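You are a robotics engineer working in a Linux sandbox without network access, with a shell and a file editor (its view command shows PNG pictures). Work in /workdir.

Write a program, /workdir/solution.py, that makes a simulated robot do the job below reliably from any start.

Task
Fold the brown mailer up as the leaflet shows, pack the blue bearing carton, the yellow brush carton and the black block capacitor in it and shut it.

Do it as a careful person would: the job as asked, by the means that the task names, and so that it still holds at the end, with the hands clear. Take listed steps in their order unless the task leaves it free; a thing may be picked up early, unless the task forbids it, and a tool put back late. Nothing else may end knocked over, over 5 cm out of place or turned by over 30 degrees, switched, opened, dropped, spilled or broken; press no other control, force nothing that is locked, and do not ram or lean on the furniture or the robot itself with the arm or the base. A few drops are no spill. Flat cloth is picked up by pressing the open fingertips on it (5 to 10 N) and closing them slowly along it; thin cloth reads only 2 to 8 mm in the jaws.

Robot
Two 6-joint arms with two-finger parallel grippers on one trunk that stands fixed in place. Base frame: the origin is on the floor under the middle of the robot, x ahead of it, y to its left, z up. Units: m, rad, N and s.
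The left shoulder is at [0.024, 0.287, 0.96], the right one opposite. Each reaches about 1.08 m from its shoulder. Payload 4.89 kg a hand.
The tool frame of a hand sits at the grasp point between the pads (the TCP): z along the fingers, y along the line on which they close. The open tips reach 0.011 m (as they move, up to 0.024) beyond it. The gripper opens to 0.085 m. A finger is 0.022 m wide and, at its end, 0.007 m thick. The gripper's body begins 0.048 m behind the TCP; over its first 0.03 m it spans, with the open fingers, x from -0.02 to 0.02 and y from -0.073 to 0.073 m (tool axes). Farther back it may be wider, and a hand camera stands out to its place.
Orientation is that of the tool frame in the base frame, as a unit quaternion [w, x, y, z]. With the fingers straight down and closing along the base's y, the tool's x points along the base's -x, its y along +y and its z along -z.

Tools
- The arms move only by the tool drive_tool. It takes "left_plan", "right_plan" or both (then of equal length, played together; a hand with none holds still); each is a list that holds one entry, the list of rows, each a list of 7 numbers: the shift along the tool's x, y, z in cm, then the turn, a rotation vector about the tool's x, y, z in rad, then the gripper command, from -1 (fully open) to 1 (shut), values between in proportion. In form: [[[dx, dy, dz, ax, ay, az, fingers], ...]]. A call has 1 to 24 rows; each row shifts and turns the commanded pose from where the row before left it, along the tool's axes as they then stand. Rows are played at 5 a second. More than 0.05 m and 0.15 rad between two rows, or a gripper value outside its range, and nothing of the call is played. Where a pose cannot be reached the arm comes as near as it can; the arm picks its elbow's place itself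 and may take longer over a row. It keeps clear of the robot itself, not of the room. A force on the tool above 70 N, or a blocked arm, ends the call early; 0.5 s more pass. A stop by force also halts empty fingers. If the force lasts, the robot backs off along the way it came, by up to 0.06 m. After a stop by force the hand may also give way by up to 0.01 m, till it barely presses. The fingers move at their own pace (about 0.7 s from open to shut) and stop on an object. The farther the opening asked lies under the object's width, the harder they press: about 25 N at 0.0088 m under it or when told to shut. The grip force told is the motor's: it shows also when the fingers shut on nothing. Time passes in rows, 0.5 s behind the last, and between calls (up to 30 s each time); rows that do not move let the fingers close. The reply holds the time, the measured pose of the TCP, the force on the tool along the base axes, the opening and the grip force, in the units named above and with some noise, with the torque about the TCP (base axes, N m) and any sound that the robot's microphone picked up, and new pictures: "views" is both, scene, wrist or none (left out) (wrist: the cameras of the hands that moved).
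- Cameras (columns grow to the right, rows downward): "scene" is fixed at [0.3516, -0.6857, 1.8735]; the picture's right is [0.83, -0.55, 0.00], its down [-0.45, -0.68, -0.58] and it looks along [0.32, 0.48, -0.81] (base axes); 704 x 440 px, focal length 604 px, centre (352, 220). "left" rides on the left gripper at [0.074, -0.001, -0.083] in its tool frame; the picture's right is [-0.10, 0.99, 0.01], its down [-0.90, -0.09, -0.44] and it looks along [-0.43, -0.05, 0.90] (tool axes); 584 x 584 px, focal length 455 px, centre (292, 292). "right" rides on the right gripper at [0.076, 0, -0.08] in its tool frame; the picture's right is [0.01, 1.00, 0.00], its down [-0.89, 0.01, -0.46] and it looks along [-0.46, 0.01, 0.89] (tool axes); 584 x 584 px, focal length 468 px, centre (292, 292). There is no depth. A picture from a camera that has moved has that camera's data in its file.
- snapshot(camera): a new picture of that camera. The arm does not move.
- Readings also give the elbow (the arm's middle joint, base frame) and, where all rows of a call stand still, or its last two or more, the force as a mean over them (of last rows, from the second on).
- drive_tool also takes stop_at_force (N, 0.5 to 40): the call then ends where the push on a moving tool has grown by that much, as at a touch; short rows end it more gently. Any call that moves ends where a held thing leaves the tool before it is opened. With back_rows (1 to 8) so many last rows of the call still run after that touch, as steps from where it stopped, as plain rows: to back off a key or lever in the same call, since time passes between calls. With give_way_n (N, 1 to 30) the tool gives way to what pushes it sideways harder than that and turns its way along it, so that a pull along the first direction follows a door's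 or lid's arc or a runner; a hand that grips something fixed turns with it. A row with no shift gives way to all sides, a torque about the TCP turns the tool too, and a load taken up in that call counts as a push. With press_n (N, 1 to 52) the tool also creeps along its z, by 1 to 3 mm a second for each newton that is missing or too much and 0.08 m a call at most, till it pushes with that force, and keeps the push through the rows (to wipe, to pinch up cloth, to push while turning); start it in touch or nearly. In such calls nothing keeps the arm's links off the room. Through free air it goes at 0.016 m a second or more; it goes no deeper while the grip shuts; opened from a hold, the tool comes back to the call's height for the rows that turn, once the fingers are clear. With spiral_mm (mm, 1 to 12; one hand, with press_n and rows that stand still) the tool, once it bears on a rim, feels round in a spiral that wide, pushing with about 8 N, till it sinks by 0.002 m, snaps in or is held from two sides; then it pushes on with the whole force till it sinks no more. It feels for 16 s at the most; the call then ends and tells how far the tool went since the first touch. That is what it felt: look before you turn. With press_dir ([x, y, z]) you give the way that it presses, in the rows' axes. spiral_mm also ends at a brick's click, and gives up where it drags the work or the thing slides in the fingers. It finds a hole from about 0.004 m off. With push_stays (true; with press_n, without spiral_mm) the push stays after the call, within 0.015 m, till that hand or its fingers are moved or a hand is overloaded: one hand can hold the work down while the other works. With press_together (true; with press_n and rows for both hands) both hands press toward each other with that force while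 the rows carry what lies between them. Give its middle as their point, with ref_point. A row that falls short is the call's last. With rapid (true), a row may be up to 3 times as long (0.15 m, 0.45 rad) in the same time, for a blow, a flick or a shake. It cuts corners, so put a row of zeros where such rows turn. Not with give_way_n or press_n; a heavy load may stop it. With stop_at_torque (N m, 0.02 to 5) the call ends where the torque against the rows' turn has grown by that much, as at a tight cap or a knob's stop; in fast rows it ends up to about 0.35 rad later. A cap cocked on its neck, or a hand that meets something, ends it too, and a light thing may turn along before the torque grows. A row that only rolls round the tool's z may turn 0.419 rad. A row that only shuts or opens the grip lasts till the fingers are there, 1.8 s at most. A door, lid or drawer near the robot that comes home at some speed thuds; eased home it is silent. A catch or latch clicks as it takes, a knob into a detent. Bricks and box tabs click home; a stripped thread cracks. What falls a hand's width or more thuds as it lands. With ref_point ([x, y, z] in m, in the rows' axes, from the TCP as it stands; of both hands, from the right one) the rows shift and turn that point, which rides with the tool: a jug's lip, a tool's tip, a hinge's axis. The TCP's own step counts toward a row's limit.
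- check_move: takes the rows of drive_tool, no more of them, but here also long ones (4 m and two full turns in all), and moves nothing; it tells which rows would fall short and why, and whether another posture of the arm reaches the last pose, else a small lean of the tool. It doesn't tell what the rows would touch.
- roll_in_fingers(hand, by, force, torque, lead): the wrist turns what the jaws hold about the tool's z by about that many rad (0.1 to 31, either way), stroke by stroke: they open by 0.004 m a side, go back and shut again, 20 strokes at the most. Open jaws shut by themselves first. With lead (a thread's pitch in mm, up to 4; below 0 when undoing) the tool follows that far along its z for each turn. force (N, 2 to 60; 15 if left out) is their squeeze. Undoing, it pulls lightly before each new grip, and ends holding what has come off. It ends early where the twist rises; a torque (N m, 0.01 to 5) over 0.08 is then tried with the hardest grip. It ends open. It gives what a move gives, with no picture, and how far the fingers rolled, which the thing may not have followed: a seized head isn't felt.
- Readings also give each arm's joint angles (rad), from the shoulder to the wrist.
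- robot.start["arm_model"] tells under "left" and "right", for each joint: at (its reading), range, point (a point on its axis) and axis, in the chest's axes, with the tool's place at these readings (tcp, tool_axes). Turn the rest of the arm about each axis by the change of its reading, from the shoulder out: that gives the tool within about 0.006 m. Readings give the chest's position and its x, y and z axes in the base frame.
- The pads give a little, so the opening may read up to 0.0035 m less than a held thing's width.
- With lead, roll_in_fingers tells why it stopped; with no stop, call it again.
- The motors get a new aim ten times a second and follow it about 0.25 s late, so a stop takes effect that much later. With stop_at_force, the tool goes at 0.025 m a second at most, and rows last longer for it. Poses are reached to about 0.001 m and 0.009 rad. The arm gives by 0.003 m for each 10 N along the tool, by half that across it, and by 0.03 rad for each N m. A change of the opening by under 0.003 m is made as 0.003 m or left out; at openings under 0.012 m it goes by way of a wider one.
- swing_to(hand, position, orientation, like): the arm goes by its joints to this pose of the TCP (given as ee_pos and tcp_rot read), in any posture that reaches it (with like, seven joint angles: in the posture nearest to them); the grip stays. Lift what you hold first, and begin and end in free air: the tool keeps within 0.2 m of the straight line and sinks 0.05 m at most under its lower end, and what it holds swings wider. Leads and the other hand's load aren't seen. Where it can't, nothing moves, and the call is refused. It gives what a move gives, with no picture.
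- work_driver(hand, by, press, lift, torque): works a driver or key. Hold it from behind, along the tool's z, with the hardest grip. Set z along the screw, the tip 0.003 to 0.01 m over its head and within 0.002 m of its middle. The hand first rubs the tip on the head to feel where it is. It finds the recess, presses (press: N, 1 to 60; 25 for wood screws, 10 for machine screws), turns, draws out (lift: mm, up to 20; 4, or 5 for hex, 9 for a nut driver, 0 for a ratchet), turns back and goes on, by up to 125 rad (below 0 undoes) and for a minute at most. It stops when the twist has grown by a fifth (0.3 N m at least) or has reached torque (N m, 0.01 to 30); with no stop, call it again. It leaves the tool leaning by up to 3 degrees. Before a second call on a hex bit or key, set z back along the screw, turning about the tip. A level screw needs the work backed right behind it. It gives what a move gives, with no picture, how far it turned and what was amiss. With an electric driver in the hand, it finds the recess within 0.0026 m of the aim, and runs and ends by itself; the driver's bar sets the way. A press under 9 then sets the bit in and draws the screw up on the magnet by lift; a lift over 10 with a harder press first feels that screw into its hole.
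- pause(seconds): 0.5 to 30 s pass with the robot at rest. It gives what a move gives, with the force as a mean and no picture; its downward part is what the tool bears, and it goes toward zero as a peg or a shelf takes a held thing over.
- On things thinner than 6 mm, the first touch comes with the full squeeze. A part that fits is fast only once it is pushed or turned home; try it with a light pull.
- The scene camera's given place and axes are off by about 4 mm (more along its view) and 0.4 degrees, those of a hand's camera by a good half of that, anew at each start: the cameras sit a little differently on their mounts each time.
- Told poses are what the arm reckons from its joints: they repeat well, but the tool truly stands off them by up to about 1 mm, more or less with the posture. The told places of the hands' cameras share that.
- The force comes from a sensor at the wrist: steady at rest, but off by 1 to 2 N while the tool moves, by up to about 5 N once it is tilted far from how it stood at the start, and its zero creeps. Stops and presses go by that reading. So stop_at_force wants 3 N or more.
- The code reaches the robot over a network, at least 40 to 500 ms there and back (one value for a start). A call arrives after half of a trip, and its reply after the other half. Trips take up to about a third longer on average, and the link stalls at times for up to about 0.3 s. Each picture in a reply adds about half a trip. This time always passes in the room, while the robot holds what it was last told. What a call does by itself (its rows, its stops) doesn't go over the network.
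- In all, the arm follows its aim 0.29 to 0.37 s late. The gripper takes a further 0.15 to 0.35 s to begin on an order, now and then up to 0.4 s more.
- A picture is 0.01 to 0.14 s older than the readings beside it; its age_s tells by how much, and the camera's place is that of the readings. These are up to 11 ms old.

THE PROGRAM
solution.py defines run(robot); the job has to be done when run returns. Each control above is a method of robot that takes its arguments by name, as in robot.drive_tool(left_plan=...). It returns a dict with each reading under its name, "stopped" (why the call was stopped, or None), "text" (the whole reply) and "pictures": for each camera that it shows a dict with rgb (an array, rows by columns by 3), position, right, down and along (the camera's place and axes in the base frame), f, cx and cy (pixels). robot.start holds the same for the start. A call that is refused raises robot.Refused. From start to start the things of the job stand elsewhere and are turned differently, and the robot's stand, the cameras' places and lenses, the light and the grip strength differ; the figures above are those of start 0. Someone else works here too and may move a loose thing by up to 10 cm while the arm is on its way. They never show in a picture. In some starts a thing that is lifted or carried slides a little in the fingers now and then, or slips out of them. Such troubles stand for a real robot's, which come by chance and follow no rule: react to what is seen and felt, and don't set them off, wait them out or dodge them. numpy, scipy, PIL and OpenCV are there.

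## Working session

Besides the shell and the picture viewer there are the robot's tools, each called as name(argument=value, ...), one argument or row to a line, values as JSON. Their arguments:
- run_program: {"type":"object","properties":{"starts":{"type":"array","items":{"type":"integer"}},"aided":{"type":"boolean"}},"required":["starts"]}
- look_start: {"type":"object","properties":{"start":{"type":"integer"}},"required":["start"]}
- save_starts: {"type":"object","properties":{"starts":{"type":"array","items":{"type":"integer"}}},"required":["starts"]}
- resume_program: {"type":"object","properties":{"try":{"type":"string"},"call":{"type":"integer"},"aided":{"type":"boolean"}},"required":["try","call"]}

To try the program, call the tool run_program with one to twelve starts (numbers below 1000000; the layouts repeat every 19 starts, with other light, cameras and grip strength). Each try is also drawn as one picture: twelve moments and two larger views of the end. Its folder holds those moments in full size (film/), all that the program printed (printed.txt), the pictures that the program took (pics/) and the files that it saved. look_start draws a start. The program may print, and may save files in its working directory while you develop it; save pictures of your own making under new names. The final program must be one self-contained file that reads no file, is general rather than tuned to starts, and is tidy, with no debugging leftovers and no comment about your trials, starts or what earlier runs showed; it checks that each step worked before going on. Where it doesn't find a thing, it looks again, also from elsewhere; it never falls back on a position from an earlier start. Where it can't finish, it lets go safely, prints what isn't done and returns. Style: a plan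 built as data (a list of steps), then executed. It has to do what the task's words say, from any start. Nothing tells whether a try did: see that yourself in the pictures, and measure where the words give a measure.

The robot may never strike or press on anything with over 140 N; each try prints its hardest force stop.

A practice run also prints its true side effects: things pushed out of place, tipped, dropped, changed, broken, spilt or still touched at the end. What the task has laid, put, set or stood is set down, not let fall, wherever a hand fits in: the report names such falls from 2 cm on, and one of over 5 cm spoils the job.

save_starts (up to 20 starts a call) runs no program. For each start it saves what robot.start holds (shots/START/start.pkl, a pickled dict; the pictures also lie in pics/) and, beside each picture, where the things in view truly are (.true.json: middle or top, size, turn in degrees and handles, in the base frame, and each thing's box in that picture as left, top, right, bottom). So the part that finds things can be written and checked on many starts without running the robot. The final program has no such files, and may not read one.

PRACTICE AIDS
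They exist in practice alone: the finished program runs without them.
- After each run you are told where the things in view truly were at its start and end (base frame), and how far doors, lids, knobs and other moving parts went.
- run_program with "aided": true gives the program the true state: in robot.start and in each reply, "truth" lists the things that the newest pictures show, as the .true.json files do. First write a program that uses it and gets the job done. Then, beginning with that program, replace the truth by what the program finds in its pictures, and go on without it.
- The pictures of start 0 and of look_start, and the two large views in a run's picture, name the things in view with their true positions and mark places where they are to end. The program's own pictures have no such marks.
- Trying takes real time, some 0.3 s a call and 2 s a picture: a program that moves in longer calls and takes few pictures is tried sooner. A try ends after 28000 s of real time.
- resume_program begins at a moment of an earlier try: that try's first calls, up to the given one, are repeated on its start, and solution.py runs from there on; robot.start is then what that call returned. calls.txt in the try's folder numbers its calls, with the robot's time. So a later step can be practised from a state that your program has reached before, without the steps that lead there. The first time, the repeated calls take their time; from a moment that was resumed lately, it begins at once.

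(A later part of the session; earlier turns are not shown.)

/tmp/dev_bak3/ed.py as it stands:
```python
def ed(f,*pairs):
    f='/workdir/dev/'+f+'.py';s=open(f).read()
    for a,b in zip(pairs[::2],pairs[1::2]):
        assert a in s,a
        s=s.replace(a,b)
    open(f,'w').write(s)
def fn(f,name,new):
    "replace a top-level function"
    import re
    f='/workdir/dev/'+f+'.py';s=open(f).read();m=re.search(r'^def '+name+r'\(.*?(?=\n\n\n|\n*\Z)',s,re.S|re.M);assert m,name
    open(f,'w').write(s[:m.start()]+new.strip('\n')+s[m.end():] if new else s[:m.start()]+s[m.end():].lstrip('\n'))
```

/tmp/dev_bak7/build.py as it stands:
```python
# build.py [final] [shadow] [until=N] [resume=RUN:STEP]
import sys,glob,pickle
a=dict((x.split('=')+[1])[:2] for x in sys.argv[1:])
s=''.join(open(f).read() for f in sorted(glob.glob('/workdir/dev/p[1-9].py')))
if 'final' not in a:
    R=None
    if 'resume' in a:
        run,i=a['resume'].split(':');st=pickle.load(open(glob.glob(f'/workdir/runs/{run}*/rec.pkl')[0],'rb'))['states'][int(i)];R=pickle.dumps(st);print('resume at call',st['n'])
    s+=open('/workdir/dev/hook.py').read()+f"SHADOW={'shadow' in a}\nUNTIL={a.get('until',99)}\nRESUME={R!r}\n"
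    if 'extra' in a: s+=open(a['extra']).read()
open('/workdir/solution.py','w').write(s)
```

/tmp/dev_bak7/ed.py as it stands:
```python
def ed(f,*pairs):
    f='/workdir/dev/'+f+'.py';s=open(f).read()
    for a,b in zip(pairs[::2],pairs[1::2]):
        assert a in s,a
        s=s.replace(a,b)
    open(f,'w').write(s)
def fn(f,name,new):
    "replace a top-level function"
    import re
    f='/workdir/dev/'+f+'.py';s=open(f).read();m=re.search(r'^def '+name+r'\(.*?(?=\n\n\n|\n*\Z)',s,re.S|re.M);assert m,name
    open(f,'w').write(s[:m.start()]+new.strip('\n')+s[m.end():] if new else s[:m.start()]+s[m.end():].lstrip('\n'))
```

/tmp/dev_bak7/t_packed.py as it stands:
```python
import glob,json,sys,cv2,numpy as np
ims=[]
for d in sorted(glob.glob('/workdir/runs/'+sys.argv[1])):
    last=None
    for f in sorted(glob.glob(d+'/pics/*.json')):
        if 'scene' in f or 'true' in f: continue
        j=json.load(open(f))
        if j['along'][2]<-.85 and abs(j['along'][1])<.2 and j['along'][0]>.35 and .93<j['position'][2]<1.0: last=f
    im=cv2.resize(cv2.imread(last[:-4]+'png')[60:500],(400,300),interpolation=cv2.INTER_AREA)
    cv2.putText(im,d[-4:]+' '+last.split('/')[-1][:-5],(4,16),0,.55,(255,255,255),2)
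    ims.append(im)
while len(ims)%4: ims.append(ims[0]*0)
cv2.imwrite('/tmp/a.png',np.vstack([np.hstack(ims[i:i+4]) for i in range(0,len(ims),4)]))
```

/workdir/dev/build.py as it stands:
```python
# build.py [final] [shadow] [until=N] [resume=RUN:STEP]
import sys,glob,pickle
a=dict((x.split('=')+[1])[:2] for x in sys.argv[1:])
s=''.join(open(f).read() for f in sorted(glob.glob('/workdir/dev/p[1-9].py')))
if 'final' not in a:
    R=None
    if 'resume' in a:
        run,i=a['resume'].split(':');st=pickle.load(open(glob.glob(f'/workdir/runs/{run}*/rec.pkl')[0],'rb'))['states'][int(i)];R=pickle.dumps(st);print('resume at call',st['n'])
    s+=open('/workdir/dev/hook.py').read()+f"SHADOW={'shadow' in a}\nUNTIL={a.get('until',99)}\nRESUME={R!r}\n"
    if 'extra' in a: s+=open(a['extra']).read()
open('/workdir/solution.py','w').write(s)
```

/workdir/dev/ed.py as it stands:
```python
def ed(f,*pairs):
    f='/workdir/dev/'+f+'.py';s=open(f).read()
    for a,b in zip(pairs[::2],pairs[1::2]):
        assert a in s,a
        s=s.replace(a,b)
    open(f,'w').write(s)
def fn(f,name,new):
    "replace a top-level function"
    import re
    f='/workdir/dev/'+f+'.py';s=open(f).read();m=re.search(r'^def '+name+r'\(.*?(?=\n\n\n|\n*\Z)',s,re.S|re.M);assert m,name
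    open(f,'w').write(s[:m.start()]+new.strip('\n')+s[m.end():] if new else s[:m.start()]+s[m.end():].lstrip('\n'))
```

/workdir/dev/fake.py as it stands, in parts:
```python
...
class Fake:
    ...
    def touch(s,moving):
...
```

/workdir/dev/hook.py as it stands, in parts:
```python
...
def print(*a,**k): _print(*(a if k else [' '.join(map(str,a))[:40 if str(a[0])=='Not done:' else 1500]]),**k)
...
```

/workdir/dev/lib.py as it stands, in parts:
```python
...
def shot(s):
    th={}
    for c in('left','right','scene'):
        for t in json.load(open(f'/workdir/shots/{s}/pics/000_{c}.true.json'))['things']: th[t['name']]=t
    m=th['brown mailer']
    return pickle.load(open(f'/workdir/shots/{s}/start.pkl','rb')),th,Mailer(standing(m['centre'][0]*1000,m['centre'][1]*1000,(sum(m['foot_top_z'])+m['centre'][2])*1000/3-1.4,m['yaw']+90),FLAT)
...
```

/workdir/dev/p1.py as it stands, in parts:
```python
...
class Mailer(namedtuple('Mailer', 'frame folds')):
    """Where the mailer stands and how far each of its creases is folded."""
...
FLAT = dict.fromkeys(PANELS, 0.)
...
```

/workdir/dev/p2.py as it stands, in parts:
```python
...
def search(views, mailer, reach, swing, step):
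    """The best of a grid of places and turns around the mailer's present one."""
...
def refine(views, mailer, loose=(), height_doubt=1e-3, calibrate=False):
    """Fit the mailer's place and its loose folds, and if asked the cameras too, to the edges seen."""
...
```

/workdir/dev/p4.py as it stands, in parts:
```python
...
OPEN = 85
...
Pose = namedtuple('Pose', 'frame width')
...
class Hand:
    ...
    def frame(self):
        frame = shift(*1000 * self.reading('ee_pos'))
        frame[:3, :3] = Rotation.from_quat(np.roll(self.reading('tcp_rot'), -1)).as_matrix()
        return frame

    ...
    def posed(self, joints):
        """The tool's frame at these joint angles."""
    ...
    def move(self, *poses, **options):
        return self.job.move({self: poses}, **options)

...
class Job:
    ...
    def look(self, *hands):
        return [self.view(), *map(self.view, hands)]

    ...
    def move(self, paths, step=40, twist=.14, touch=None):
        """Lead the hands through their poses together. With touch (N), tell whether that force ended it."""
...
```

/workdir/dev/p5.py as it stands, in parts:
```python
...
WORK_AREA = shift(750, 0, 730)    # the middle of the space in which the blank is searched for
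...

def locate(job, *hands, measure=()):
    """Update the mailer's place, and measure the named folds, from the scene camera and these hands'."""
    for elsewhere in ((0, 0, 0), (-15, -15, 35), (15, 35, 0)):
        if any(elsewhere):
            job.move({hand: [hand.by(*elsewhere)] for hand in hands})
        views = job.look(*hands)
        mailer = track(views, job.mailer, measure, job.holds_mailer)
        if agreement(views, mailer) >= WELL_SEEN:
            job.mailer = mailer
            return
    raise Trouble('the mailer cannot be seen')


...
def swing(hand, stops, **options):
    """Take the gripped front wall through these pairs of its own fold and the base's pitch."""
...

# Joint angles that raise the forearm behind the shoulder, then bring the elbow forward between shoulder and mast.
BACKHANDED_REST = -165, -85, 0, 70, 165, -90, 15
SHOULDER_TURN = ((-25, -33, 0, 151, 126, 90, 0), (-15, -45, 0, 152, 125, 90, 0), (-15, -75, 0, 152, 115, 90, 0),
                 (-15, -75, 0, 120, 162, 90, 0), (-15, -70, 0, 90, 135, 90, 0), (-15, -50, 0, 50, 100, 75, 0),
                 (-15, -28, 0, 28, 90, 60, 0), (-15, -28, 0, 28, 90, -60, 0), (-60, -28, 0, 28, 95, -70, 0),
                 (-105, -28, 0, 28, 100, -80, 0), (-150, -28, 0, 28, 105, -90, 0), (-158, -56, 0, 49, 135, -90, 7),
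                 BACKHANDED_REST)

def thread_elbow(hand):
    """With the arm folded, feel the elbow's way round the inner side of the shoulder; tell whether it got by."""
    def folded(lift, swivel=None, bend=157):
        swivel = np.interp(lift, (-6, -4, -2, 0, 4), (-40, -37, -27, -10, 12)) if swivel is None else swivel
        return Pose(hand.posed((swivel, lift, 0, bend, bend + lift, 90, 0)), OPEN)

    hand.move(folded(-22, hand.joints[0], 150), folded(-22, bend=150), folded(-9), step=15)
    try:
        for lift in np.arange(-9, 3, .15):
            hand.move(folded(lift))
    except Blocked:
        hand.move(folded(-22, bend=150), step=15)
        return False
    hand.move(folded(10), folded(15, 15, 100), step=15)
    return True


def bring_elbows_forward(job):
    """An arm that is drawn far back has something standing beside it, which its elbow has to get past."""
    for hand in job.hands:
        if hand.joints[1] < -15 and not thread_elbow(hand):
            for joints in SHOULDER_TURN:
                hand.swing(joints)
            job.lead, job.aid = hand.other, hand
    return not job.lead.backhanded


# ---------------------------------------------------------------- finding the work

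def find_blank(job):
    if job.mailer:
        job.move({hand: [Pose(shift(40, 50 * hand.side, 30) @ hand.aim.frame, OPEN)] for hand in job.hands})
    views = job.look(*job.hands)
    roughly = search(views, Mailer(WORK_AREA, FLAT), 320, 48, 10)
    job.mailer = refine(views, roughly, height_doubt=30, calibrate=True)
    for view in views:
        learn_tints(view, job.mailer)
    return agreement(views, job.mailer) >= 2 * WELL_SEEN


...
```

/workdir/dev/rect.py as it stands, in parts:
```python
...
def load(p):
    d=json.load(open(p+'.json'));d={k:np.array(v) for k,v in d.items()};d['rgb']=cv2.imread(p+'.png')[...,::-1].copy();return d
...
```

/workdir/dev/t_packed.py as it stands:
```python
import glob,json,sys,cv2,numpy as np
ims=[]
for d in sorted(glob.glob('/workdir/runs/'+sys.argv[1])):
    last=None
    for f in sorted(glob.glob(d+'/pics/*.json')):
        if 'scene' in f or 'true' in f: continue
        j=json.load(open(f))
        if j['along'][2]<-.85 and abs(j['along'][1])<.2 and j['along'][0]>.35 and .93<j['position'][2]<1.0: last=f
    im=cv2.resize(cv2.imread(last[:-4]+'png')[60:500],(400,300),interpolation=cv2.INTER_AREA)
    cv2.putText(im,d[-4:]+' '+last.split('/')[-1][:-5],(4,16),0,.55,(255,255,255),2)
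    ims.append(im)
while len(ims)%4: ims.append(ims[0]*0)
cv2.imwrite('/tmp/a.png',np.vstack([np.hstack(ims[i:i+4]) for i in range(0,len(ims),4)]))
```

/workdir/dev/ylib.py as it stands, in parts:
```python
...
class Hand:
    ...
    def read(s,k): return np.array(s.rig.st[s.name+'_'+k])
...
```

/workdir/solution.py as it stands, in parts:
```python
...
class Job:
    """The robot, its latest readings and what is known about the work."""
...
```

View /workdir/runs/077_start6007/pics/000_scene.png

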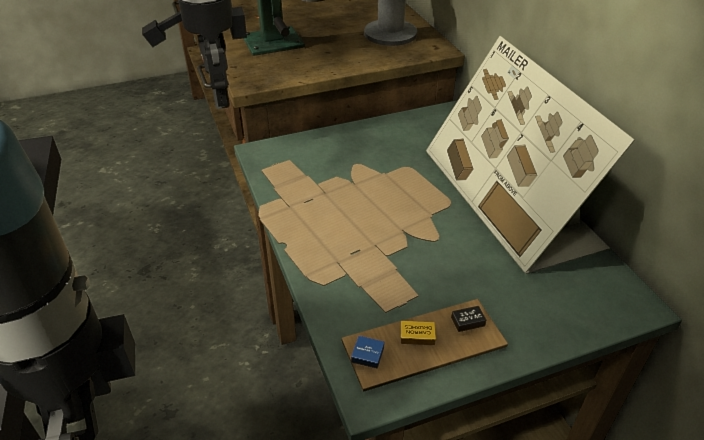

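```bash
cd /workdir && cat > /tmp/e2.py <<'EOF'
import sys
sys.path.insert(0,'dev')
from ed import *
fn('p5','thread_elbow','''def folded_arm(hand, lift, swivel=None, bend=157):
    swivel = np.interp(lift, (-6, -4, -2, 0, 4), (-40, -37, -27, -10, 12)) if swivel is None else swivel
    return Pose(hand.posed((swivel, lift, 0, bend, bend + lift, 90, 0)), OPEN)


def thread_elbow(hand):
    """Ease the folded arm's elbow round the inner side of the shoulder; give up at the first touch."""
    hand.move(folded_arm(hand, -9), step=15)
    try:
        for lift in np.arange(-9, 3, .15):
            hand.move(folded_arm(hand, lift))
    except Blocked:
        hand.move(folded_arm(hand, -22, bend=150), step=15)
        return False
    hand.move(folded_arm(hand, 10), folded_arm(hand, 15, 15, 100), step=15)
    return True
''')
fn('p5','bring_elbows_forward','''def bring_elbows_forward(job):
    """An arm that is drawn far back has something standing beside it, which its elbow has to get past.

    Turning the shoulder round gives that thing the wider berth, so it is preferred where the work lies far out.
    """
    for hand in job.hands:
        if hand.joints[1] < -15:
            far_out = blank_in(job.look(*job.hands)).frame[0, 3] > BACKHANDED_NEAREST
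            hand.move(folded_arm(hand, -22, hand.joints[0], 150), folded_arm(hand, -22, bend=150), step=15)
            if far_out or not thread_elbow(hand):
                for joints in SHOULDER_TURN:
                    hand.swing(joints)
                job.lead, job.aid = hand.other, hand
    return not job.lead.backhanded
''')
ed('p5','''    roughly = search(views, Mailer(WORK_AREA, FLAT), 320, 48, 10)
    job.mailer = refine(views, roughly, height_doubt=30, calibrate=True)
''','''    job.mailer = blank_in(views)
''','''def locate(job, *hands, measure=()):''','''def blank_in(views):
    """The flat mailer, wherever in the work area these pictures show it."""
    return refine(views, search(views, Mailer(WORK_AREA, FLAT), 320, 48, 10), height_doubt=30, calibrate=True)


def locate(job, *hands, measure=()):''','''# Joint angles that raise the forearm''','''BACKHANDED_NEAREST = 730    # how far ahead the blank should lie for an arm whose shoulder is turned round

# Joint angles that raise the forearm''')
EOF
python3 /tmp/e2.py && cat dev/lib.py | head -40; ls shots | tr '\n' ' '
```

```text
import json,pickle,glob,sys,os
exec(''.join(open(f).read() for f in sorted(glob.glob('/workdir/dev/p[1-9].py'))))
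np.set_printoptions(precision=2,suppress=True,linewidth=200)
STARTS=list(range(19))+list(range(1000,1019))
def shot(s):
    th={}
    for c in('left','right','scene'):
        for t in json.load(open(f'/workdir/shots/{s}/pics/000_{c}.true.json'))['things']: th[t['name']]=t
    m=th['brown mailer']
    return pickle.load(open(f'/workdir/shots/{s}/start.pkl','rb')),th,Mailer(standing(m['centre'][0]*1000,m['centre'][1]*1000,(sum(m['foot_top_z'])+m['centre'][2])*1000/3-1.4,m['yaw']+90),FLAT)
def loadpic(p):
    d=json.load(open(p+'.json'));d['rgb']=cv2.imread(p+'.png')[...,::-1].copy();return d
def show(ims,cols,H=None):
    ims=[cv2.resize(i,(H,H),interpolation=cv2.INTER_AREA) if H else i for i in ims]
    while len(ims)%cols: ims.append(ims[0]*0)
    cv2.imwrite('/tmp/a.png',np.vstack([np.hstack(ims[i:i+cols]) for i in range(0,len(ims),cols)]))
def bgr(v): return np.ascontiguousarray((255*(v.raw[...,::-1]/255)**.7).astype(np.uint8))
def recs(pat,kind=None):
    for d in sorted(glob.glob('/workdir/runs/'+pat)):
        if not os.path.exists(d+'/rec.pkl'): continue
        for r in pickle.load(open(d+'/rec.pkl','rb'))['rec']:
            if kind in(None,r['kind']) and r['pics'][0].count('_')==2: r['dir']=d;r['id']=os.path.basename(d).replace('_start','/')+':'+r['pics'][0][:3];yield r
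def views_of(r):
    cams={k:Camera(k) for k in r['cams']}
    for k,c in r['cams'].items(): vars(cams[k]).update(c)
    fs=[f[:-4] for f in sorted(glob.glob(r['dir']+'/pics/*.png')) if '/000_' not in f]
    return [View(cams[p.split('_')[1]],loadpic(fs[int(p.split('_')[2])]),c) for p,c in zip(r['pics'],r['corners'])]
def draw(v,m,wire=False):
    im=bgr(v);o=outline_of(v,m);e=find_edges(v,o,5)
    if wire:
        for f,pn in zip(m.panel_frames(),PANELS.values()): cv2.polylines(im,[np.int32(v.pixels(apply(f,pn.outline)))],True,(255,255,0),1)
    for p in o.pixel: cv2.circle(im,np.int32(p.round()),1,(0,0,255),-1)
    for p in e.pixel: cv2.circle(im,np.int32(p.round()),1,(255,0,0),-1)
    return im
def picview(d,n,cam='right'):
    "view of snapshot with index n of run dir d (no finger mask)"
    d=glob.glob('/workdir/runs/'+d)[0];st=pickle.load(open(d+'/rec.pkl','rb'))['states'];st=st[max(st)];c=Camera(cam);vars(c).update(st['cams'][cam])
    return View(c,loadpic([f for f in sorted(glob.glob(d+'/pics/*.png')) if '/000_' not in f][n][:-4])),st
def masked(v,c,t=''):
    im=bgr(v);cs,_=cv2.findContours(np.uint8(colour_mask(v,c)),cv2.RETR_LIST,cv2.CHAIN_APPROX_NONE);cv2.drawContours(im,cs,-1,(0,0,255),1);cv2.putText(im,f'{t} {c}',(5,25),0,.8,(255,255,255),2);return im
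0 1 10 1000 1001 1002 1003 1004 1005 1006 1007 1008 1009 1010 1011 1012 1013 1014 1015 1016 1017 1018 11 12 13 14 15 16 17 18 2 3 3005 3011 3024 3030 3043 3049 3062 3068 3081 3087 3100 3106 3119 3125 3138 3144 3157 3163 3176 3182 4 5 6 7 8 9 
```

save_starts(
  starts=[7014,7033,7052,7071,7090,7109,7128,7147,7166,7185,7020,7039,7058,7077,7096,7115,7134,7153,7172,7191],
)

```text
shots/7014: start.pkl, pics/000_scene.true.json, pics/000_right.true.json, pics/000_left.true.json
shots/7033: start.pkl, pics/000_scene.true.json, pics/000_right.true.json, pics/000_left.true.json
shots/7052: start.pkl, pics/000_scene.true.json, pics/000_right.true.json, pics/000_left.true.json
shots/7071: start.pkl, pics/000_scene.true.json, pics/000_right.true.json, pics/000_left.true.json
shots/7090: start.pkl, pics/000_scene.true.json, pics/000_right.true.json, pics/000_left.true.json
shots/7109: start.pkl, pics/000_scene.true.json, pics/000_right.true.json, pics/000_left.true.json
shots/7128: start.pkl, pics/000_scene.true.json, pics/000_right.true.json, pics/000_left.true.json
shots/7147: start.pkl, pics/000_scene.true.json, pics/000_right.true.json, pics/000_left.true.json
shots/7166: start.pkl, pics/000_scene.true.json, pics/000_right.true.json, pics/000_left.true.json
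shots/7185: start.pkl, pics/000_scene.true.json, pics/000_right.true.json, pics/000_left.true.json
shots/7020: start.pkl, pics/000_scene.true.json, pics/000_right.true.json, pics/000_left.true.json
shots/7039: start.pkl, pics/000_scene.true.json, pics/000_right.true.json, pics/000_left.true.json
shots/7058: start.pkl, pics/000_scene.true.json, pics/000_right.true.json, pics/000_left.true.json
shots/7077: start.pkl, pics/000_scene.true.json, pics/000_right.true.json, pics/000_left.true.json
shots/7096: start.pkl, pics/000_scene.true.json, pics/000_right.true.json, pics/000_left.true.json
shots/7115: start.pkl, pics/000_scene.true.json, pics/000_right.true.json, pics/000_left.true.json
shots/7134: start.pkl, pics/000_scene.true.json, pics/000_right.true.json, pics/000_left.true.json
shots/7153: start.pkl, pics/000_scene.true.json, pics/000_right.true.json, pics/000_left.true.json
shots/7172: start.pkl, pics/000_scene.true.json, pics/000_right.true.json, pics/000_left.true.json
shots/7191: start.pkl, pics/000_scene.true.json, pics/000_right.true.json, pics/000_left.true.json
```

```bash
cd /workdir; cat > dev/t_far.py <<'EOF'
exec(open('/workdir/dev/lib.py').read())
class R:
    def __init__(s,st): s.start=st
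    def snapshot(s,camera): return s.start
lay=int(sys.argv[1]);xs=[]
for n in sorted(int(d) for d in os.listdir('/workdir/shots') if int(d)%19==lay):
    st,th,m=shot(n);job=Job(R(st));x=blank_in(job.look(*job.hands)).frame[0,3];xs.append((x,m.frame[0,3],job.right.joints[1]))
xs=np.array(xs);print('layout',lay,len(xs),'seen x',xs[:,0].min().round(),xs[:,0].max().round(),'true',xs[:,1].min(),xs[:,1].max(),'j2',xs[:,2].min().round(),xs[:,2].max().round())
EOF
export OMP_NUM_THREADS=1; python3 dev/t_far.py 3 & python3 dev/t_far.py 9; wait
python3 dev/build.py final && awk 'length>120' solution.py | wc -l && diff dev/final_077.py solution.py
```

```text
layout 3 22 seen x 702.0 708.0 true 705.0 705.0 j2 -31.0 -31.0
layout 9 22 seen x 752.0 758.0 true 753.0 753.0 j2 -29.0 -17.0
0
866a867,871
> def blank_in(views):
>     """The flat mailer, wherever in the work area these pictures show it."""
>     return refine(views, search(views, Mailer(WORK_AREA, FLAT), 320, 48, 10), height_doubt=30, calibrate=True)
> 
> 
937a943,944
> BACKHANDED_NEAREST = 730    # how far ahead the blank should lie for an arm whose shoulder is turned round
> 
947,951c954,956
< def thread_elbow(hand):
<     """With the arm folded, feel the elbow's way round the inner side of the shoulder; tell whether it got by."""
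<     def folded(lift, swivel=None, bend=157):
<         swivel = np.interp(lift, (-6, -4, -2, 0, 4), (-40, -37, -27, -10, 12)) if swivel is None else swivel
<         return Pose(hand.posed((swivel, lift, 0, bend, bend + lift, 90, 0)), OPEN)
---
> def folded_arm(hand, lift, swivel=None, bend=157):
>     swivel = np.interp(lift, (-6, -4, -2, 0, 4), (-40, -37, -27, -10, 12)) if swivel is None else swivel
>     return Pose(hand.posed((swivel, lift, 0, bend, bend + lift, 90, 0)), OPEN)
953c958,961
<     hand.move(folded(-22, hand.joints[0], 150), folded(-22, bend=150), folded(-9), step=15)
---
> 
> def thread_elbow(hand):
>     """Ease the folded arm's elbow round the inner side of the shoulder; give up at the first touch."""
>     hand.move(folded_arm(hand, -9), step=15)
956c964
<             hand.move(folded(lift))
---
>             hand.move(folded_arm(hand, lift))
958c966
<         hand.move(folded(-22, bend=150), step=15)
---
>         hand.move(folded_arm(hand, -22, bend=150), step=15)
960c968
<     hand.move(folded(10), folded(15, 15, 100), step=15)
---
>     hand.move(folded_arm(hand, 10), folded_arm(hand, 15, 15, 100), step=15)
965c973,976
<     """An arm that is drawn far back has something standing beside it, which its elbow has to get past."""
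---
>     """An arm that is drawn far back has something standing beside it, which its elbow has to get past.
> 
>     Turning the shoulder round gives that thing the wider berth, so it is preferred where the work lies far out.
>     """
967,970c978,984
<         if hand.joints[1] < -15 and not thread_elbow(hand):
<             for joints in SHOULDER_TURN:
<                 hand.swing(joints)
<             job.lead, job.aid = hand.other, hand
---
>         if hand.joints[1] < -15:
>             far_out = blank_in(job.look(*job.hands)).frame[0, 3] > BACKHANDED_NEAREST
>             hand.move(folded_arm(hand, -22, hand.joints[0], 150), folded_arm(hand, -22, bend=150), step=15)
>             if far_out or not thread_elbow(hand):
>                 for joints in SHOULDER_TURN:
>                     hand.swing(joints)
>                 job.lead, job.aid = hand.other, hand
980,981c994
<     roughly = search(views, Mailer(WORK_AREA, FLAT), 320, 48, 10)
<     job.mailer = refine(views, roughly, height_doubt=30, calibrate=True)
---
>     job.mailer = blank_in(views)
```

```bash
cd /workdir && cp solution.py dev/final_078.py; python3 - <<'EOF'
import pickle,os,numpy as np,collections
d=collections.defaultdict(list)
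for n in os.listdir('/workdir/shots'):
    st=pickle.load(open(f'/workdir/shots/{n}/start.pkl','rb'));l=int(n)%19
    d[l if l in(3,9) else 'other right'].append(round(np.degrees(st['right_joint angles'][1])))
    d['left'].append(round(np.degrees(st['left_joint angles'][1])))
for k,v in d.items(): print(k,sorted(collections.Counter(v).items()))
EOF
```

```text
9 [(-29, 4), (-19, 2), (-18, 15), (-17, 1)]
left [(-4, 1), (-1, 1), (0, 2), (1, 2), (2, 1), (3, 3), (4, 1), (5, 2), (6, 1), (7, 1), (8, 4), (9, 2), (10, 6), (11, 2), (12, 5), (13, 4), (14, 5), (15, 3), (16, 4), (17, 5), (18, 4), (19, 7), (20, 1), (21, 3), (22, 1), (23, 1), (24, 1), (27, 3), (28, 2)]
3 [(-31, 22)]
other right [(-13, 1), (-10, 1), (-5, 2), (-4, 4), (-1, 1), (0, 1), (1, 1), (2, 1), (3, 3), (4, 1), (7, 1), (8, 1), (9, 3), (10, 2), (12, 5), (13, 2), (14, 1), (17, 2), (23, 1)]
```

run_program(
  starts=[8021,8027,8030,8031,8032,8033,8034,8035,8036,8040,8046,8065],
)

```text
start 8021: the program ran to its end; ended at 785 s after 453 calls; force stops 0; side effects: none; picture: runs/079_start8021/film.png
truly, at the start (base frame, m): brown mailer middle [0.705, 0.18, 0.726], turned -73.0 degrees; blue bearing carton middle [0.687, -0.148, 0.741], turned 148.0 degrees; brown mailer inside top [0.709, 0.181, 0.727], turned -73.0 degrees; yellow brush carton middle [0.778, -0.133, 0.742], turned 162.0 degrees; black block capacitor middle [0.871, -0.127, 0.742], turned 0.0 degrees; brown mailer left front ear middle [0.6, 0.266, 0.726], turned to -0.0 degrees (shut 90.0, open 0.0); brown mailer front wall middle [0.632, 0.157, 0.726], turned to -0.0 degrees (shut 90.0, open 0.0); brown mailer left outer wall middle [0.665, 0.308, 0.726], turned to -0.0 degrees (shut 90.0, open 0.0); brown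 mailer left wall top middle [0.654, 0.345, 0.726], turned to -0.0 degrees (shut 90.0, open 0.0); brown mailer left back ear middle [0.743, 0.31, 0.726], turned to 0.0 degrees (shut 90.0, open 0.0); brown mailer back wall middle [0.779, 0.203, 0.726], turned to -0.0 degrees (shut 90.0, open 0.0); brown mailer left inner wall middle [0.643, 0.381, 0.726], turned to -0.0 degrees (shut 90.0, open 0.0); brown mailer right front ear middle [0.667, 0.05, 0.726], turned to -0.0 degrees (shut 90.0, open 0.0); brown mailer left lid wing middle [0.816, 0.332, 0.726], turned to 0.0 degrees (shut 90.0, open 0.0); brown mailer right outer wall middle [0.745, 0.052, 0.726], turned to -0.0 degrees (shut 90.0, open 0.0); brown mailer lid middle [0.851, 0.225, 0.726], turned to -0.0 degrees (shut 90.0, open 0.0)
truly, at the end (base frame, m): brown mailer right wall top middle [0.676, -0.013, 0.797], turned to 88.1 degrees (shut 90.0, open 0.0); brown mailer left wall top middle [0.659, 0.176, 0.796], turned to 94.5 degrees (shut 90.0, open 0.0); brown mailer left lid wing middle [0.663, 0.169, 0.77], turned to 89.2 degrees (shut 90.0, open 0.0); brown mailer right lid wing middle [0.679, -0.005, 0.77], turned to 90.9 degrees (shut 90.0, open 0.0); brown mailer right outer wall middle [0.677, -0.017, 0.761], turned to 89.6 degrees (shut 90.0, open 0.0); brown mailer left outer wall middle [0.659, 0.179, 0.761], turned to 89.6 degrees (shut 90.0, open 0.0); brown mailer right inner wall middle [0.676, -0.01, 0.762], turned to 91.3 degrees (shut 90.0, open 0.0); brown mailer left front ear middle [0.635, 0.174, 0.759], turned to 89.3 degrees (shut 90.0, open 0.0); brown mailer right front ear middle [0.653, -0.016, 0.759], turned to 89.3 degrees (shut 90.0, open 0.0); brown mailer left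 inner wall middle [0.659, 0.172, 0.761], turned to 84.9 degrees (shut 90.0, open 0.0); brown mailer lid middle [0.668, 0.081, 0.795], turned to 91.2 degrees (shut 90.0, open 0.0); brown mailer tuck flap middle [0.629, 0.078, 0.761], turned to 88.5 degrees (shut 90.0, open 0.0); brown mailer front wall middle [0.626, 0.078, 0.761], turned to 89.3 degrees (shut 90.0, open 0.0); brown mailer back wall middle [0.708, 0.085, 0.761], turned to 91.1 degrees (shut 90.0, open 0.0); order board middle [0.786, -0.145, 0.729], turned -86.0 degrees
truly, parts that move: brown mailer left front ear turns from 90 (shut) to 0 (open) degrees: -0 at the start, -0 to 157.4 on the way, 89.3 at the end; brown mailer front wall turns from 90 (shut) to 0 (open) degrees: -0 at the start, -0 to 115.7 on the way, 89.3 at the end; brown mailer left outer wall turns from 90 (shut) to 0 (open) degrees: -0 at the start, -0.1 to 90.4 on the way, 89.6 at the end; brown mailer left wall top turns from 90 (shut) to 0 (open) degrees: -0 at the start, -0 to 100 on the way, 94.5 at the end; brown mailer left back ear turns from 90 (shut) to 0 (open) degrees: 0 at the start, 0 to 125 on the way, 89.3 at the end; brown mailer back wall turns from 90 (shut) to 0 (open) degrees: -0 at the start, -0 to 119.4 on the way, 91.1 at the end; brown mailer left inner wall turns from 90 (shut) to 0 (open) degrees: -0 at the start, -0 to 109.6 on the way, 84.9 at the end; brown mailer right front ear turns from 90 (shut) to 0 (open) degrees: -0 at the start, -0 to 156.5 on the way, 89.3 at the end
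The mailer is folded, packed and shut.

start 8027: the program ran to its end; ended at 1335 s after 476 calls; force stops 0; side effects: none; picture: runs/079_start8027/film.png
truly, at the start (base frame, m): brown mailer middle [0.753, 0.157, 0.74], turned -95.0 degrees; blue bearing carton middle [0.787, -0.146, 0.755], turned -163.0 degrees; brown mailer inside top [0.757, 0.156, 0.741], turned -95.0 degrees; yellow brush carton middle [0.866, -0.109, 0.754], turned -5.0 degrees; black block capacitor middle [0.965, -0.091, 0.754], turned -59.0 degrees; brown mailer left front ear middle [0.687, 0.276, 0.74], turned to -0.0 degrees (shut 90.0, open 0.0); brown mailer front wall middle [0.676, 0.163, 0.74], turned to -0.0 degrees (shut 90.0, open 0.0); brown mailer left outer wall middle [0.764, 0.29, 0.74], turned to -0.0 degrees (shut 90.0, open 0.0); brown mailer left wall top middle [0.767, 0.329, 0.74], turned to -0.0 degrees (shut 90.0, open 0.0); brown mailer left inner wall middle [0.77, 0.367, 0.74], turned to -0.0 degrees (shut 90.0, open 0.0); brown mailer right front ear middle [0.668, 0.051, 0.74], turned to -0.0 degrees (shut 90.0, open 0.0); brown mailer left back ear middle [0.837, 0.263, 0.74], turned to 0.0 degrees (shut 90.0, open 0.0); brown mailer back wall middle [0.829, 0.15, 0.74], turned to -0.0 degrees (shut 90.0, open 0.0); brown mailer right outer wall middle [0.741, 0.023, 0.74], turned to -0.0 degrees (shut 90.0, open 0.0); brown mailer left lid wing middle [0.912, 0.256, 0.74], turned to 0.0 degrees (shut 90.0, open 0.0); brown mailer right wall top middle [0.738, -0.015, 0.74], turned to -0.0 degrees (shut 90.0, open 0.0)
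truly, at the end (base frame, m): brown mailer right wall top middle [0.831, 0.178, 0.811], turned to 94.4 degrees (shut 90.0, open 0.0); brown mailer left wall top middle [0.811, 0.368, 0.811], turned to 92.4 degrees (shut 90.0, open 0.0); brown mailer right lid wing middle [0.833, 0.187, 0.785], turned to 90.6 degrees (shut 90.0, open 0.0); brown mailer left lid wing middle [0.815, 0.36, 0.784], turned to 89.2 degrees (shut 90.0, open 0.0); brown mailer right outer wall middle [0.831, 0.175, 0.776], turned to 89.6 degrees (shut 90.0, open 0.0); brown mailer left outer wall middle [0.81, 0.371, 0.776], turned to 89.6 degrees (shut 90.0, open 0.0); brown mailer right front ear middle [0.807, 0.176, 0.774], turned to 89.4 degrees (shut 90.0, open 0.0); brown mailer right inner wall middle [0.83, 0.182, 0.776], turned to 85.0 degrees (shut 90.0, open 0.0); brown mailer left front ear middle [0.787, 0.365, 0.774], turned to 89.3 degrees (shut 90.0, open 0.0); brown mailer left inner wall middle [0.811, 0.364, 0.776], turned to 87.0 degrees (shut 90.0, open 0.0); brown mailer lid middle [0.821, 0.273, 0.809], turned to 91.1 degrees (shut 90.0, open 0.0); brown mailer tuck flap middle [0.782, 0.269, 0.776], turned to 88.6 degrees (shut 90.0, open 0.0); brown mailer front wall middle [0.779, 0.268, 0.775], turned to 89.3 degrees (shut 90.0, open 0.0); brown mailer back wall middle [0.861, 0.277, 0.775], turned to 91.1 degrees (shut 90.0, open 0.0); order board middle [0.871, -0.127, 0.743], turned -70.0 degrees; mailer leaflet middle [1.146, 0.177, 0.871], turned -84.0 degrees
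truly, parts that move: brown mailer left front ear turns from 90 (shut) to 0 (open) degrees: -0 at the start, -0 to 155.6 on the way, 89.3 at the end; brown mailer front wall turns from 90 (shut) to 0 (open) degrees: -0 at the start, -0 to 115.7 on the way, 89.3 at the end; brown mailer left outer wall turns from 90 (shut) to 0 (open) degrees: -0 at the start, -0.4 to 90.3 on the way, 89.6 at the end; brown mailer left wall top turns from 90 (shut) to 0 (open) degrees: -0 at the start, -0.1 to 100.1 on the way, 92.4 at the end; brown mailer left inner wall turns from 90 (shut) to 0 (open) degrees: -0 at the start, -0 to 99 on the way, 87 at the end; brown mailer right front ear turns from 90 (shut) to 0 (open) degrees: -0 at the start, -0 to 155.2 on the way, 89.4 at the end; brown mailer left back ear turns from 90 (shut) to 0 (open) degrees: 0 at the start, 0 to 132.5 on the way, 89.3 at the end; brown mailer back wall turns from 90 (shut) to 0 (open) degrees: -0 at the start, -0 to 120.5 on the way, 91.1 at the end
The mailer is folded, packed and shut.

start 8030: the program ran to its end; ended at 782 s after 368 calls; force stops 0; side effects: none; picture: runs/079_start8030/film.png
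truly, at the start (base frame, m): brown mailer middle [0.712, 0.003, 0.73], turned -108.0 degrees; blue bearing carton middle [0.728, -0.333, 0.746], turned -34.0 degrees; brown mailer inside top [0.716, 0.001, 0.731], turned -108.0 degrees; yellow brush carton middle [0.823, -0.311, 0.746], turned -168.0 degrees; black block capacitor middle [0.891, -0.266, 0.745], turned 174.0 degrees; brown mailer front wall middle [0.639, 0.026, 0.73], turned to -0.0 degrees (shut 90.0, open 0.0); brown mailer left front ear middle [0.676, 0.133, 0.73], turned to -0.0 degrees (shut 90.0, open 0.0); brown mailer right front ear middle [0.606, -0.081, 0.73], turned to -0.0 degrees (shut 90.0, open 0.0); brown mailer left outer wall middle [0.754, 0.13, 0.73], turned to -0.0 degrees (shut 90.0, open 0.0); brown mailer right inner wall middle [0.647, -0.198, 0.73], turned to -0.0 degrees (shut 90.0, open 0.0); brown mailer left wall top middle [0.766, 0.167, 0.73], turned to -0.0 degrees (shut 90.0, open 0.0); brown mailer right outer wall middle [0.671, -0.125, 0.73], turned to -0.0 degrees (shut 90.0, open 0.0); brown mailer left inner wall middle [0.777, 0.203, 0.73], turned to -0.0 degrees (shut 90.0, open 0.0); brown mailer right wall top middle [0.659, -0.162, 0.73], turned to -0.0 degrees (shut 90.0, open 0.0); order board middle [0.815, -0.307, 0.733], turned -79.0 degrees; brown mailer back wall middle [0.786, -0.021, 0.73], turned to -0.0 degrees (shut 90.0, open 0.0)
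truly, at the end (base frame, m): brown mailer left wall top middle [0.688, 0.028, 0.8], turned to 94.3 degrees (shut 90.0, open 0.0); brown mailer right wall top middle [0.674, -0.162, 0.8], turned to 94.5 degrees (shut 90.0, open 0.0); brown mailer left lid wing middle [0.691, 0.019, 0.774], turned to 90.1 degrees (shut 90.0, open 0.0); brown mailer right lid wing middle [0.678, -0.154, 0.774], turned to 90.0 degrees (shut 90.0, open 0.0); brown mailer right outer wall middle [0.674, -0.165, 0.765], turned to 89.6 degrees (shut 90.0, open 0.0); brown mailer left outer wall middle [0.689, 0.031, 0.765], turned to 89.6 degrees (shut 90.0, open 0.0); brown mailer right front ear middle [0.65, -0.16, 0.763], turned to 89.3 degrees (shut 90.0, open 0.0); brown mailer left inner wall middle [0.688, 0.024, 0.765], turned to 85.1 degrees (shut 90.0, open 0.0); brown mailer right inner wall middle [0.674, -0.158, 0.765], turned to 84.9 degrees (shut 90.0, open 0.0); brown mailer left front ear middle [0.664, 0.029, 0.763], turned to 89.4 degrees (shut 90.0, open 0.0); brown mailer lid middle [0.681, -0.067, 0.799], turned to 91.0 degrees (shut 90.0, open 0.0); brown mailer tuck flap middle [0.642, -0.064, 0.766], turned to 88.6 degrees (shut 90.0, open 0.0); brown mailer front wall middle [0.639, -0.064, 0.765], turned to 89.3 degrees (shut 90.0, open 0.0); brown mailer back wall middle [0.722, -0.07, 0.765], turned to 91.1 degrees (shut 90.0, open 0.0); order board middle [0.815, -0.307, 0.733], turned -79.0 degrees
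truly, parts that move: brown mailer front wall turns from 90 (shut) to 0 (open) degrees: -0 at the start, -0 to 114.8 on the way, 89.3 at the end; brown mailer left front ear turns from 90 (shut) to 0 (open) degrees: -0 at the start, -0 to 154.9 on the way, 89.4 at the end; brown mailer right front ear turns from 90 (shut) to 0 (open) degrees: -0 at the start, -0 to 156.3 on the way, 89.3 at the end; brown mailer left outer wall turns from 90 (shut) to 0 (open) degrees: -0 at the start, -0.1 to 90.3 on the way, 89.6 at the end; brown mailer right inner wall turns from 90 (shut) to 0 (open) degrees: -0 at the start, -0 to 99.1 on the way, 84.9 at the end; brown mailer left wall top turns from 90 (shut) to 0 (open) degrees: -0 at the start, -0 to 100.2 on the way, 94.3 at the end; brown mailer right outer wall turns from 90 (shut) to 0 (open) degrees: -0 at the start, -0 to 90.4 on the way, 89.6 at the end; brown mailer left inner wall turns from 90 (shut) to 0 (open) degrees: -0 at the start, -0 to 99.2 on the way, 85.1 at the end
The mailer is folded, packed and shut.

start 8031: the program ran to its end; ended at 684 s after 350 calls; force stops 0; side effects: none; picture: runs/079_start8031/film.png
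truly, at the start (base frame, m): brown mailer middle [0.724, -0.108, 0.728], turned -119.0 degrees; blue bearing carton middle [0.707, -0.412, 0.743], turned 159.0 degrees; brown mailer inside top [0.727, -0.11, 0.729], turned -119.0 degrees; yellow brush carton middle [0.772, -0.442, 0.742], turned 162.0 degrees; black block capacitor middle [0.843, -0.415, 0.742], turned -9.0 degrees; brown mailer left front ear middle [0.713, 0.027, 0.728], turned to -0.0 degrees (shut 90.0, open 0.0); brown mailer left outer wall middle [0.789, 0.009, 0.728], turned to -0.0 degrees (shut 90.0, open 0.0); brown mailer front wall middle [0.657, -0.071, 0.728], turned to -0.0 degrees (shut 90.0, open 0.0); brown mailer left wall top middle [0.808, 0.043, 0.728], turned to -0.0 degrees (shut 90.0, open 0.0); brown mailer left inner wall middle [0.826, 0.076, 0.728], turned to -0.0 degrees (shut 90.0, open 0.0); brown mailer right inner wall middle [0.621, -0.292, 0.728], turned to -0.0 degrees (shut 90.0, open 0.0); brown mailer left back ear middle [0.844, -0.046, 0.728], turned to 0.0 degrees (shut 90.0, open 0.0); brown mailer right wall top middle [0.64, -0.259, 0.728], turned to -0.0 degrees (shut 90.0, open 0.0); brown mailer right front ear middle [0.603, -0.17, 0.728], turned to -0.0 degrees (shut 90.0, open 0.0); order board middle [0.78, -0.419, 0.731], turned -88.0 degrees; brown mailer back wall middle [0.791, -0.146, 0.728], turned to -0.0 degrees (shut 90.0, open 0.0)
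truly, at the end (base frame, m): brown mailer right wall top middle [0.679, -0.274, 0.799], turned to 90.3 degrees (shut 90.0, open 0.0); brown mailer left wall top middle [0.692, -0.085, 0.799], turned to 93.4 degrees (shut 90.0, open 0.0); brown mailer right lid wing middle [0.683, -0.267, 0.772], turned to 89.2 degrees (shut 90.0, open 0.0); brown mailer left lid wing middle [0.695, -0.093, 0.772], turned to 90.4 degrees (shut 90.0, open 0.0); brown mailer right outer wall middle [0.679, -0.278, 0.764], turned to 89.6 degrees (shut 90.0, open 0.0); brown mailer right inner wall middle [0.679, -0.271, 0.764], turned to 89.1 degrees (shut 90.0, open 0.0); brown mailer right front ear middle [0.655, -0.273, 0.762], turned to 89.3 degrees (shut 90.0, open 0.0); brown mailer left outer wall middle [0.693, -0.081, 0.764], turned to 89.6 degrees (shut 90.0, open 0.0); brown mailer left inner wall middle [0.692, -0.088, 0.764], turned to 86.0 degrees (shut 90.0, open 0.0); brown mailer left front ear middle [0.669, -0.083, 0.762], turned to 89.3 degrees (shut 90.0, open 0.0); brown mailer lid middle [0.686, -0.18, 0.797], turned to 91.3 degrees (shut 90.0, open 0.0); brown mailer tuck flap middle [0.647, -0.177, 0.764], turned to 88.4 degrees (shut 90.0, open 0.0); brown mailer front wall middle [0.644, -0.177, 0.763], turned to 89.3 degrees (shut 90.0, open 0.0); brown mailer back wall middle [0.726, -0.182, 0.764], turned to 91.1 degrees (shut 90.0, open 0.0); order board middle [0.78, -0.419, 0.731], turned -88.0 degrees
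truly, parts that move: brown mailer left front ear turns from 90 (shut) to 0 (open) degrees: -0 at the start, -0 to 152.1 on the way, 89.3 at the end; brown mailer left outer wall turns from 90 (shut) to 0 (open) degrees: -0 at the start, -0.1 to 90.3 on the way, 89.6 at the end; brown mailer front wall turns from 90 (shut) to 0 (open) degrees: -0 at the start, -0 to 114.1 on the way, 89.3 at the end; brown mailer left wall top turns from 90 (shut) to 0 (open) degrees: -0 at the start, -0 to 100.3 on the way, 93.4 at the end; brown mailer left inner wall turns from 90 (shut) to 0 (open) degrees: -0 at the start, -0 to 99.2 on the way, 86 at the end; brown mailer right inner wall turns from 90 (shut) to 0 (open) degrees: -0 at the start, -0 to 109.2 on the way, 89.1 at the end; brown mailer left back ear turns from 90 (shut) to 0 (open) degrees: 0 at the start, 0 to 126.8 on the way, 89.7 at the end; brown mailer right wall top turns from 90 (shut) to 0 (open) degrees: -0 at the start, -0 to 100.2 on the way, 90.3 at the end
The mailer is folded, packed and shut.

start 8032: the program ran to its end; ended at 683 s after 352 calls; force stops 0; side effects: none; picture: runs/079_start8032/film.png
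truly, at the start (base frame, m): brown mailer middle [0.767, 0.012, 0.734], turned -94.0 degrees; blue bearing carton middle [0.764, -0.303, 0.749], turned -53.0 degrees; brown mailer inside top [0.771, 0.011, 0.736], turned -94.0 degrees; yellow brush carton middle [0.844, -0.284, 0.749], turned 173.0 degrees; black block capacitor middle [0.935, -0.277, 0.75], turned -124.0 degrees; brown mailer right inner wall middle [0.751, -0.199, 0.734], turned to -0.0 degrees (shut 90.0, open 0.0); brown mailer left front ear middle [0.701, 0.13, 0.734], turned to -0.0 degrees (shut 90.0, open 0.0); brown mailer front wall middle [0.691, 0.018, 0.734], turned to -0.0 degrees (shut 90.0, open 0.0); brown mailer right wall top middle [0.754, -0.161, 0.734], turned to -0.0 degrees (shut 90.0, open 0.0); brown mailer right front ear middle [0.684, -0.095, 0.734], turned to -0.0 degrees (shut 90.0, open 0.0); order board middle [0.843, -0.295, 0.737], turned -89.0 degrees; brown mailer right outer wall middle [0.757, -0.122, 0.734], turned to -0.0 degrees (shut 90.0, open 0.0); brown mailer left outer wall middle [0.778, 0.145, 0.734], turned to -0.0 degrees (shut 90.0, open 0.0); brown mailer left wall top middle [0.781, 0.184, 0.734], turned to -0.0 degrees (shut 90.0, open 0.0); brown mailer left inner wall middle [0.784, 0.222, 0.734], turned to -0.0 degrees (shut 90.0, open 0.0); brown mailer right back ear middle [0.833, -0.107, 0.734], turned to 0.0 degrees (shut 90.0, open 0.0)
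truly, at the end (base frame, m): brown mailer right wall top middle [0.719, -0.148, 0.805], turned to 90.6 degrees (shut 90.0, open 0.0); brown mailer left wall top middle [0.733, 0.042, 0.805], turned to 94.5 degrees (shut 90.0, open 0.0); brown mailer right lid wing middle [0.723, -0.14, 0.779], turned to 89.6 degrees (shut 90.0, open 0.0); brown mailer left lid wing middle [0.736, 0.034, 0.779], turned to 89.2 degrees (shut 90.0, open 0.0); brown mailer right outer wall middle [0.719, -0.151, 0.77], turned to 89.6 degrees (shut 90.0, open 0.0); brown mailer left outer wall middle [0.733, 0.045, 0.77], turned to 89.6 degrees (shut 90.0, open 0.0); brown mailer right inner wall middle [0.719, -0.144, 0.77], turned to 88.8 degrees (shut 90.0, open 0.0); brown mailer right front ear middle [0.695, -0.146, 0.768], turned to 89.3 degrees (shut 90.0, open 0.0); brown mailer left inner wall middle [0.733, 0.038, 0.77], turned to 84.9 degrees (shut 90.0, open 0.0); brown mailer left front ear middle [0.709, 0.044, 0.768], turned to 89.3 degrees (shut 90.0, open 0.0); brown mailer lid middle [0.726, -0.053, 0.804], turned to 91.2 degrees (shut 90.0, open 0.0); brown mailer tuck flap middle [0.687, -0.05, 0.77], turned to 88.5 degrees (shut 90.0, open 0.0); brown mailer front wall middle [0.684, -0.05, 0.769], turned to 89.3 degrees (shut 90.0, open 0.0); brown mailer back wall middle [0.767, -0.056, 0.77], turned to 91.1 degrees (shut 90.0, open 0.0); order board middle [0.843, -0.295, 0.737], turned -89.0 degrees
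truly, parts that move: brown mailer right inner wall turns from 90 (shut) to 0 (open) degrees: -0 at the start, -0 to 109.5 on the way, 88.8 at the end; brown mailer left front ear turns from 90 (shut) to 0 (open) degrees: -0 at the start, -0 to 154.7 on the way, 89.3 at the end; brown mailer front wall turns from 90 (shut) to 0 (open) degrees: -0 at the start, -0 to 114.7 on the way, 89.3 at the end; brown mailer right wall top turns from 90 (shut) to 0 (open) degrees: -0 at the start, -0 to 100 on the way, 90.6 at the end; brown mailer right front ear turns from 90 (shut) to 0 (open) degrees: -0 at the start, -0 to 157.6 on the way, 89.3 at the end; brown mailer right outer wall turns from 90 (shut) to 0 (open) degrees: -0 at the start, -0.1 to 90.3 on the way, 89.6 at the end; brown mailer left outer wall turns from 90 (shut) to 0 (open) degrees: -0 at the start, -0.1 to 90.3 on the way, 89.6 at the end; brown mailer left wall top turns from 90 (shut) to 0 (open) degrees: -0 at the start, -0 to 100.3 on the way, 94.5 at the end
The mailer is folded, packed and shut.

start 8033: the program ran to its end; ended at 834 s after 379 calls; force stops 0; side effects: none; picture: runs/079_start8033/film.png
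truly, at the start (base frame, m): brown mailer middle [0.731, -0.094, 0.729], turned -113.0 degrees; blue bearing carton middle [0.726, -0.392, 0.745], turned -129.0 degrees; brown mailer inside top [0.735, -0.095, 0.73], turned -113.0 degrees; yellow brush carton middle [0.822, -0.382, 0.744], turned -60.0 degrees; black block capacitor middle [0.893, -0.4, 0.745], turned -75.0 degrees; brown mailer right inner wall middle [0.649, -0.288, 0.729], turned to -0.0 degrees (shut 90.0, open 0.0); brown mailer right wall top middle [0.664, -0.253, 0.729], turned to -0.0 degrees (shut 90.0, open 0.0); order board middle [0.809, -0.378, 0.732], turned -92.0 degrees; brown mailer left front ear middle [0.706, 0.039, 0.729], turned to -0.0 degrees (shut 90.0, open 0.0); brown mailer front wall middle [0.661, -0.064, 0.729], turned to -0.0 degrees (shut 90.0, open 0.0); brown mailer right outer wall middle [0.679, -0.217, 0.729], turned to -0.0 degrees (shut 90.0, open 0.0); brown mailer right back ear middle [0.757, -0.227, 0.729], turned to 0.0 degrees (shut 90.0, open 0.0); brown mailer left outer wall middle [0.784, 0.029, 0.729], turned to -0.0 degrees (shut 90.0, open 0.0); brown mailer right front ear middle [0.618, -0.169, 0.729], turned to -0.0 degrees (shut 90.0, open 0.0); brown mailer left wall top middle [0.799, 0.065, 0.729], turned to -0.0 degrees (shut 90.0, open 0.0); brown mailer right lid wing middle [0.826, -0.256, 0.729], turned to 0.0 degrees (shut 90.0, open 0.0)
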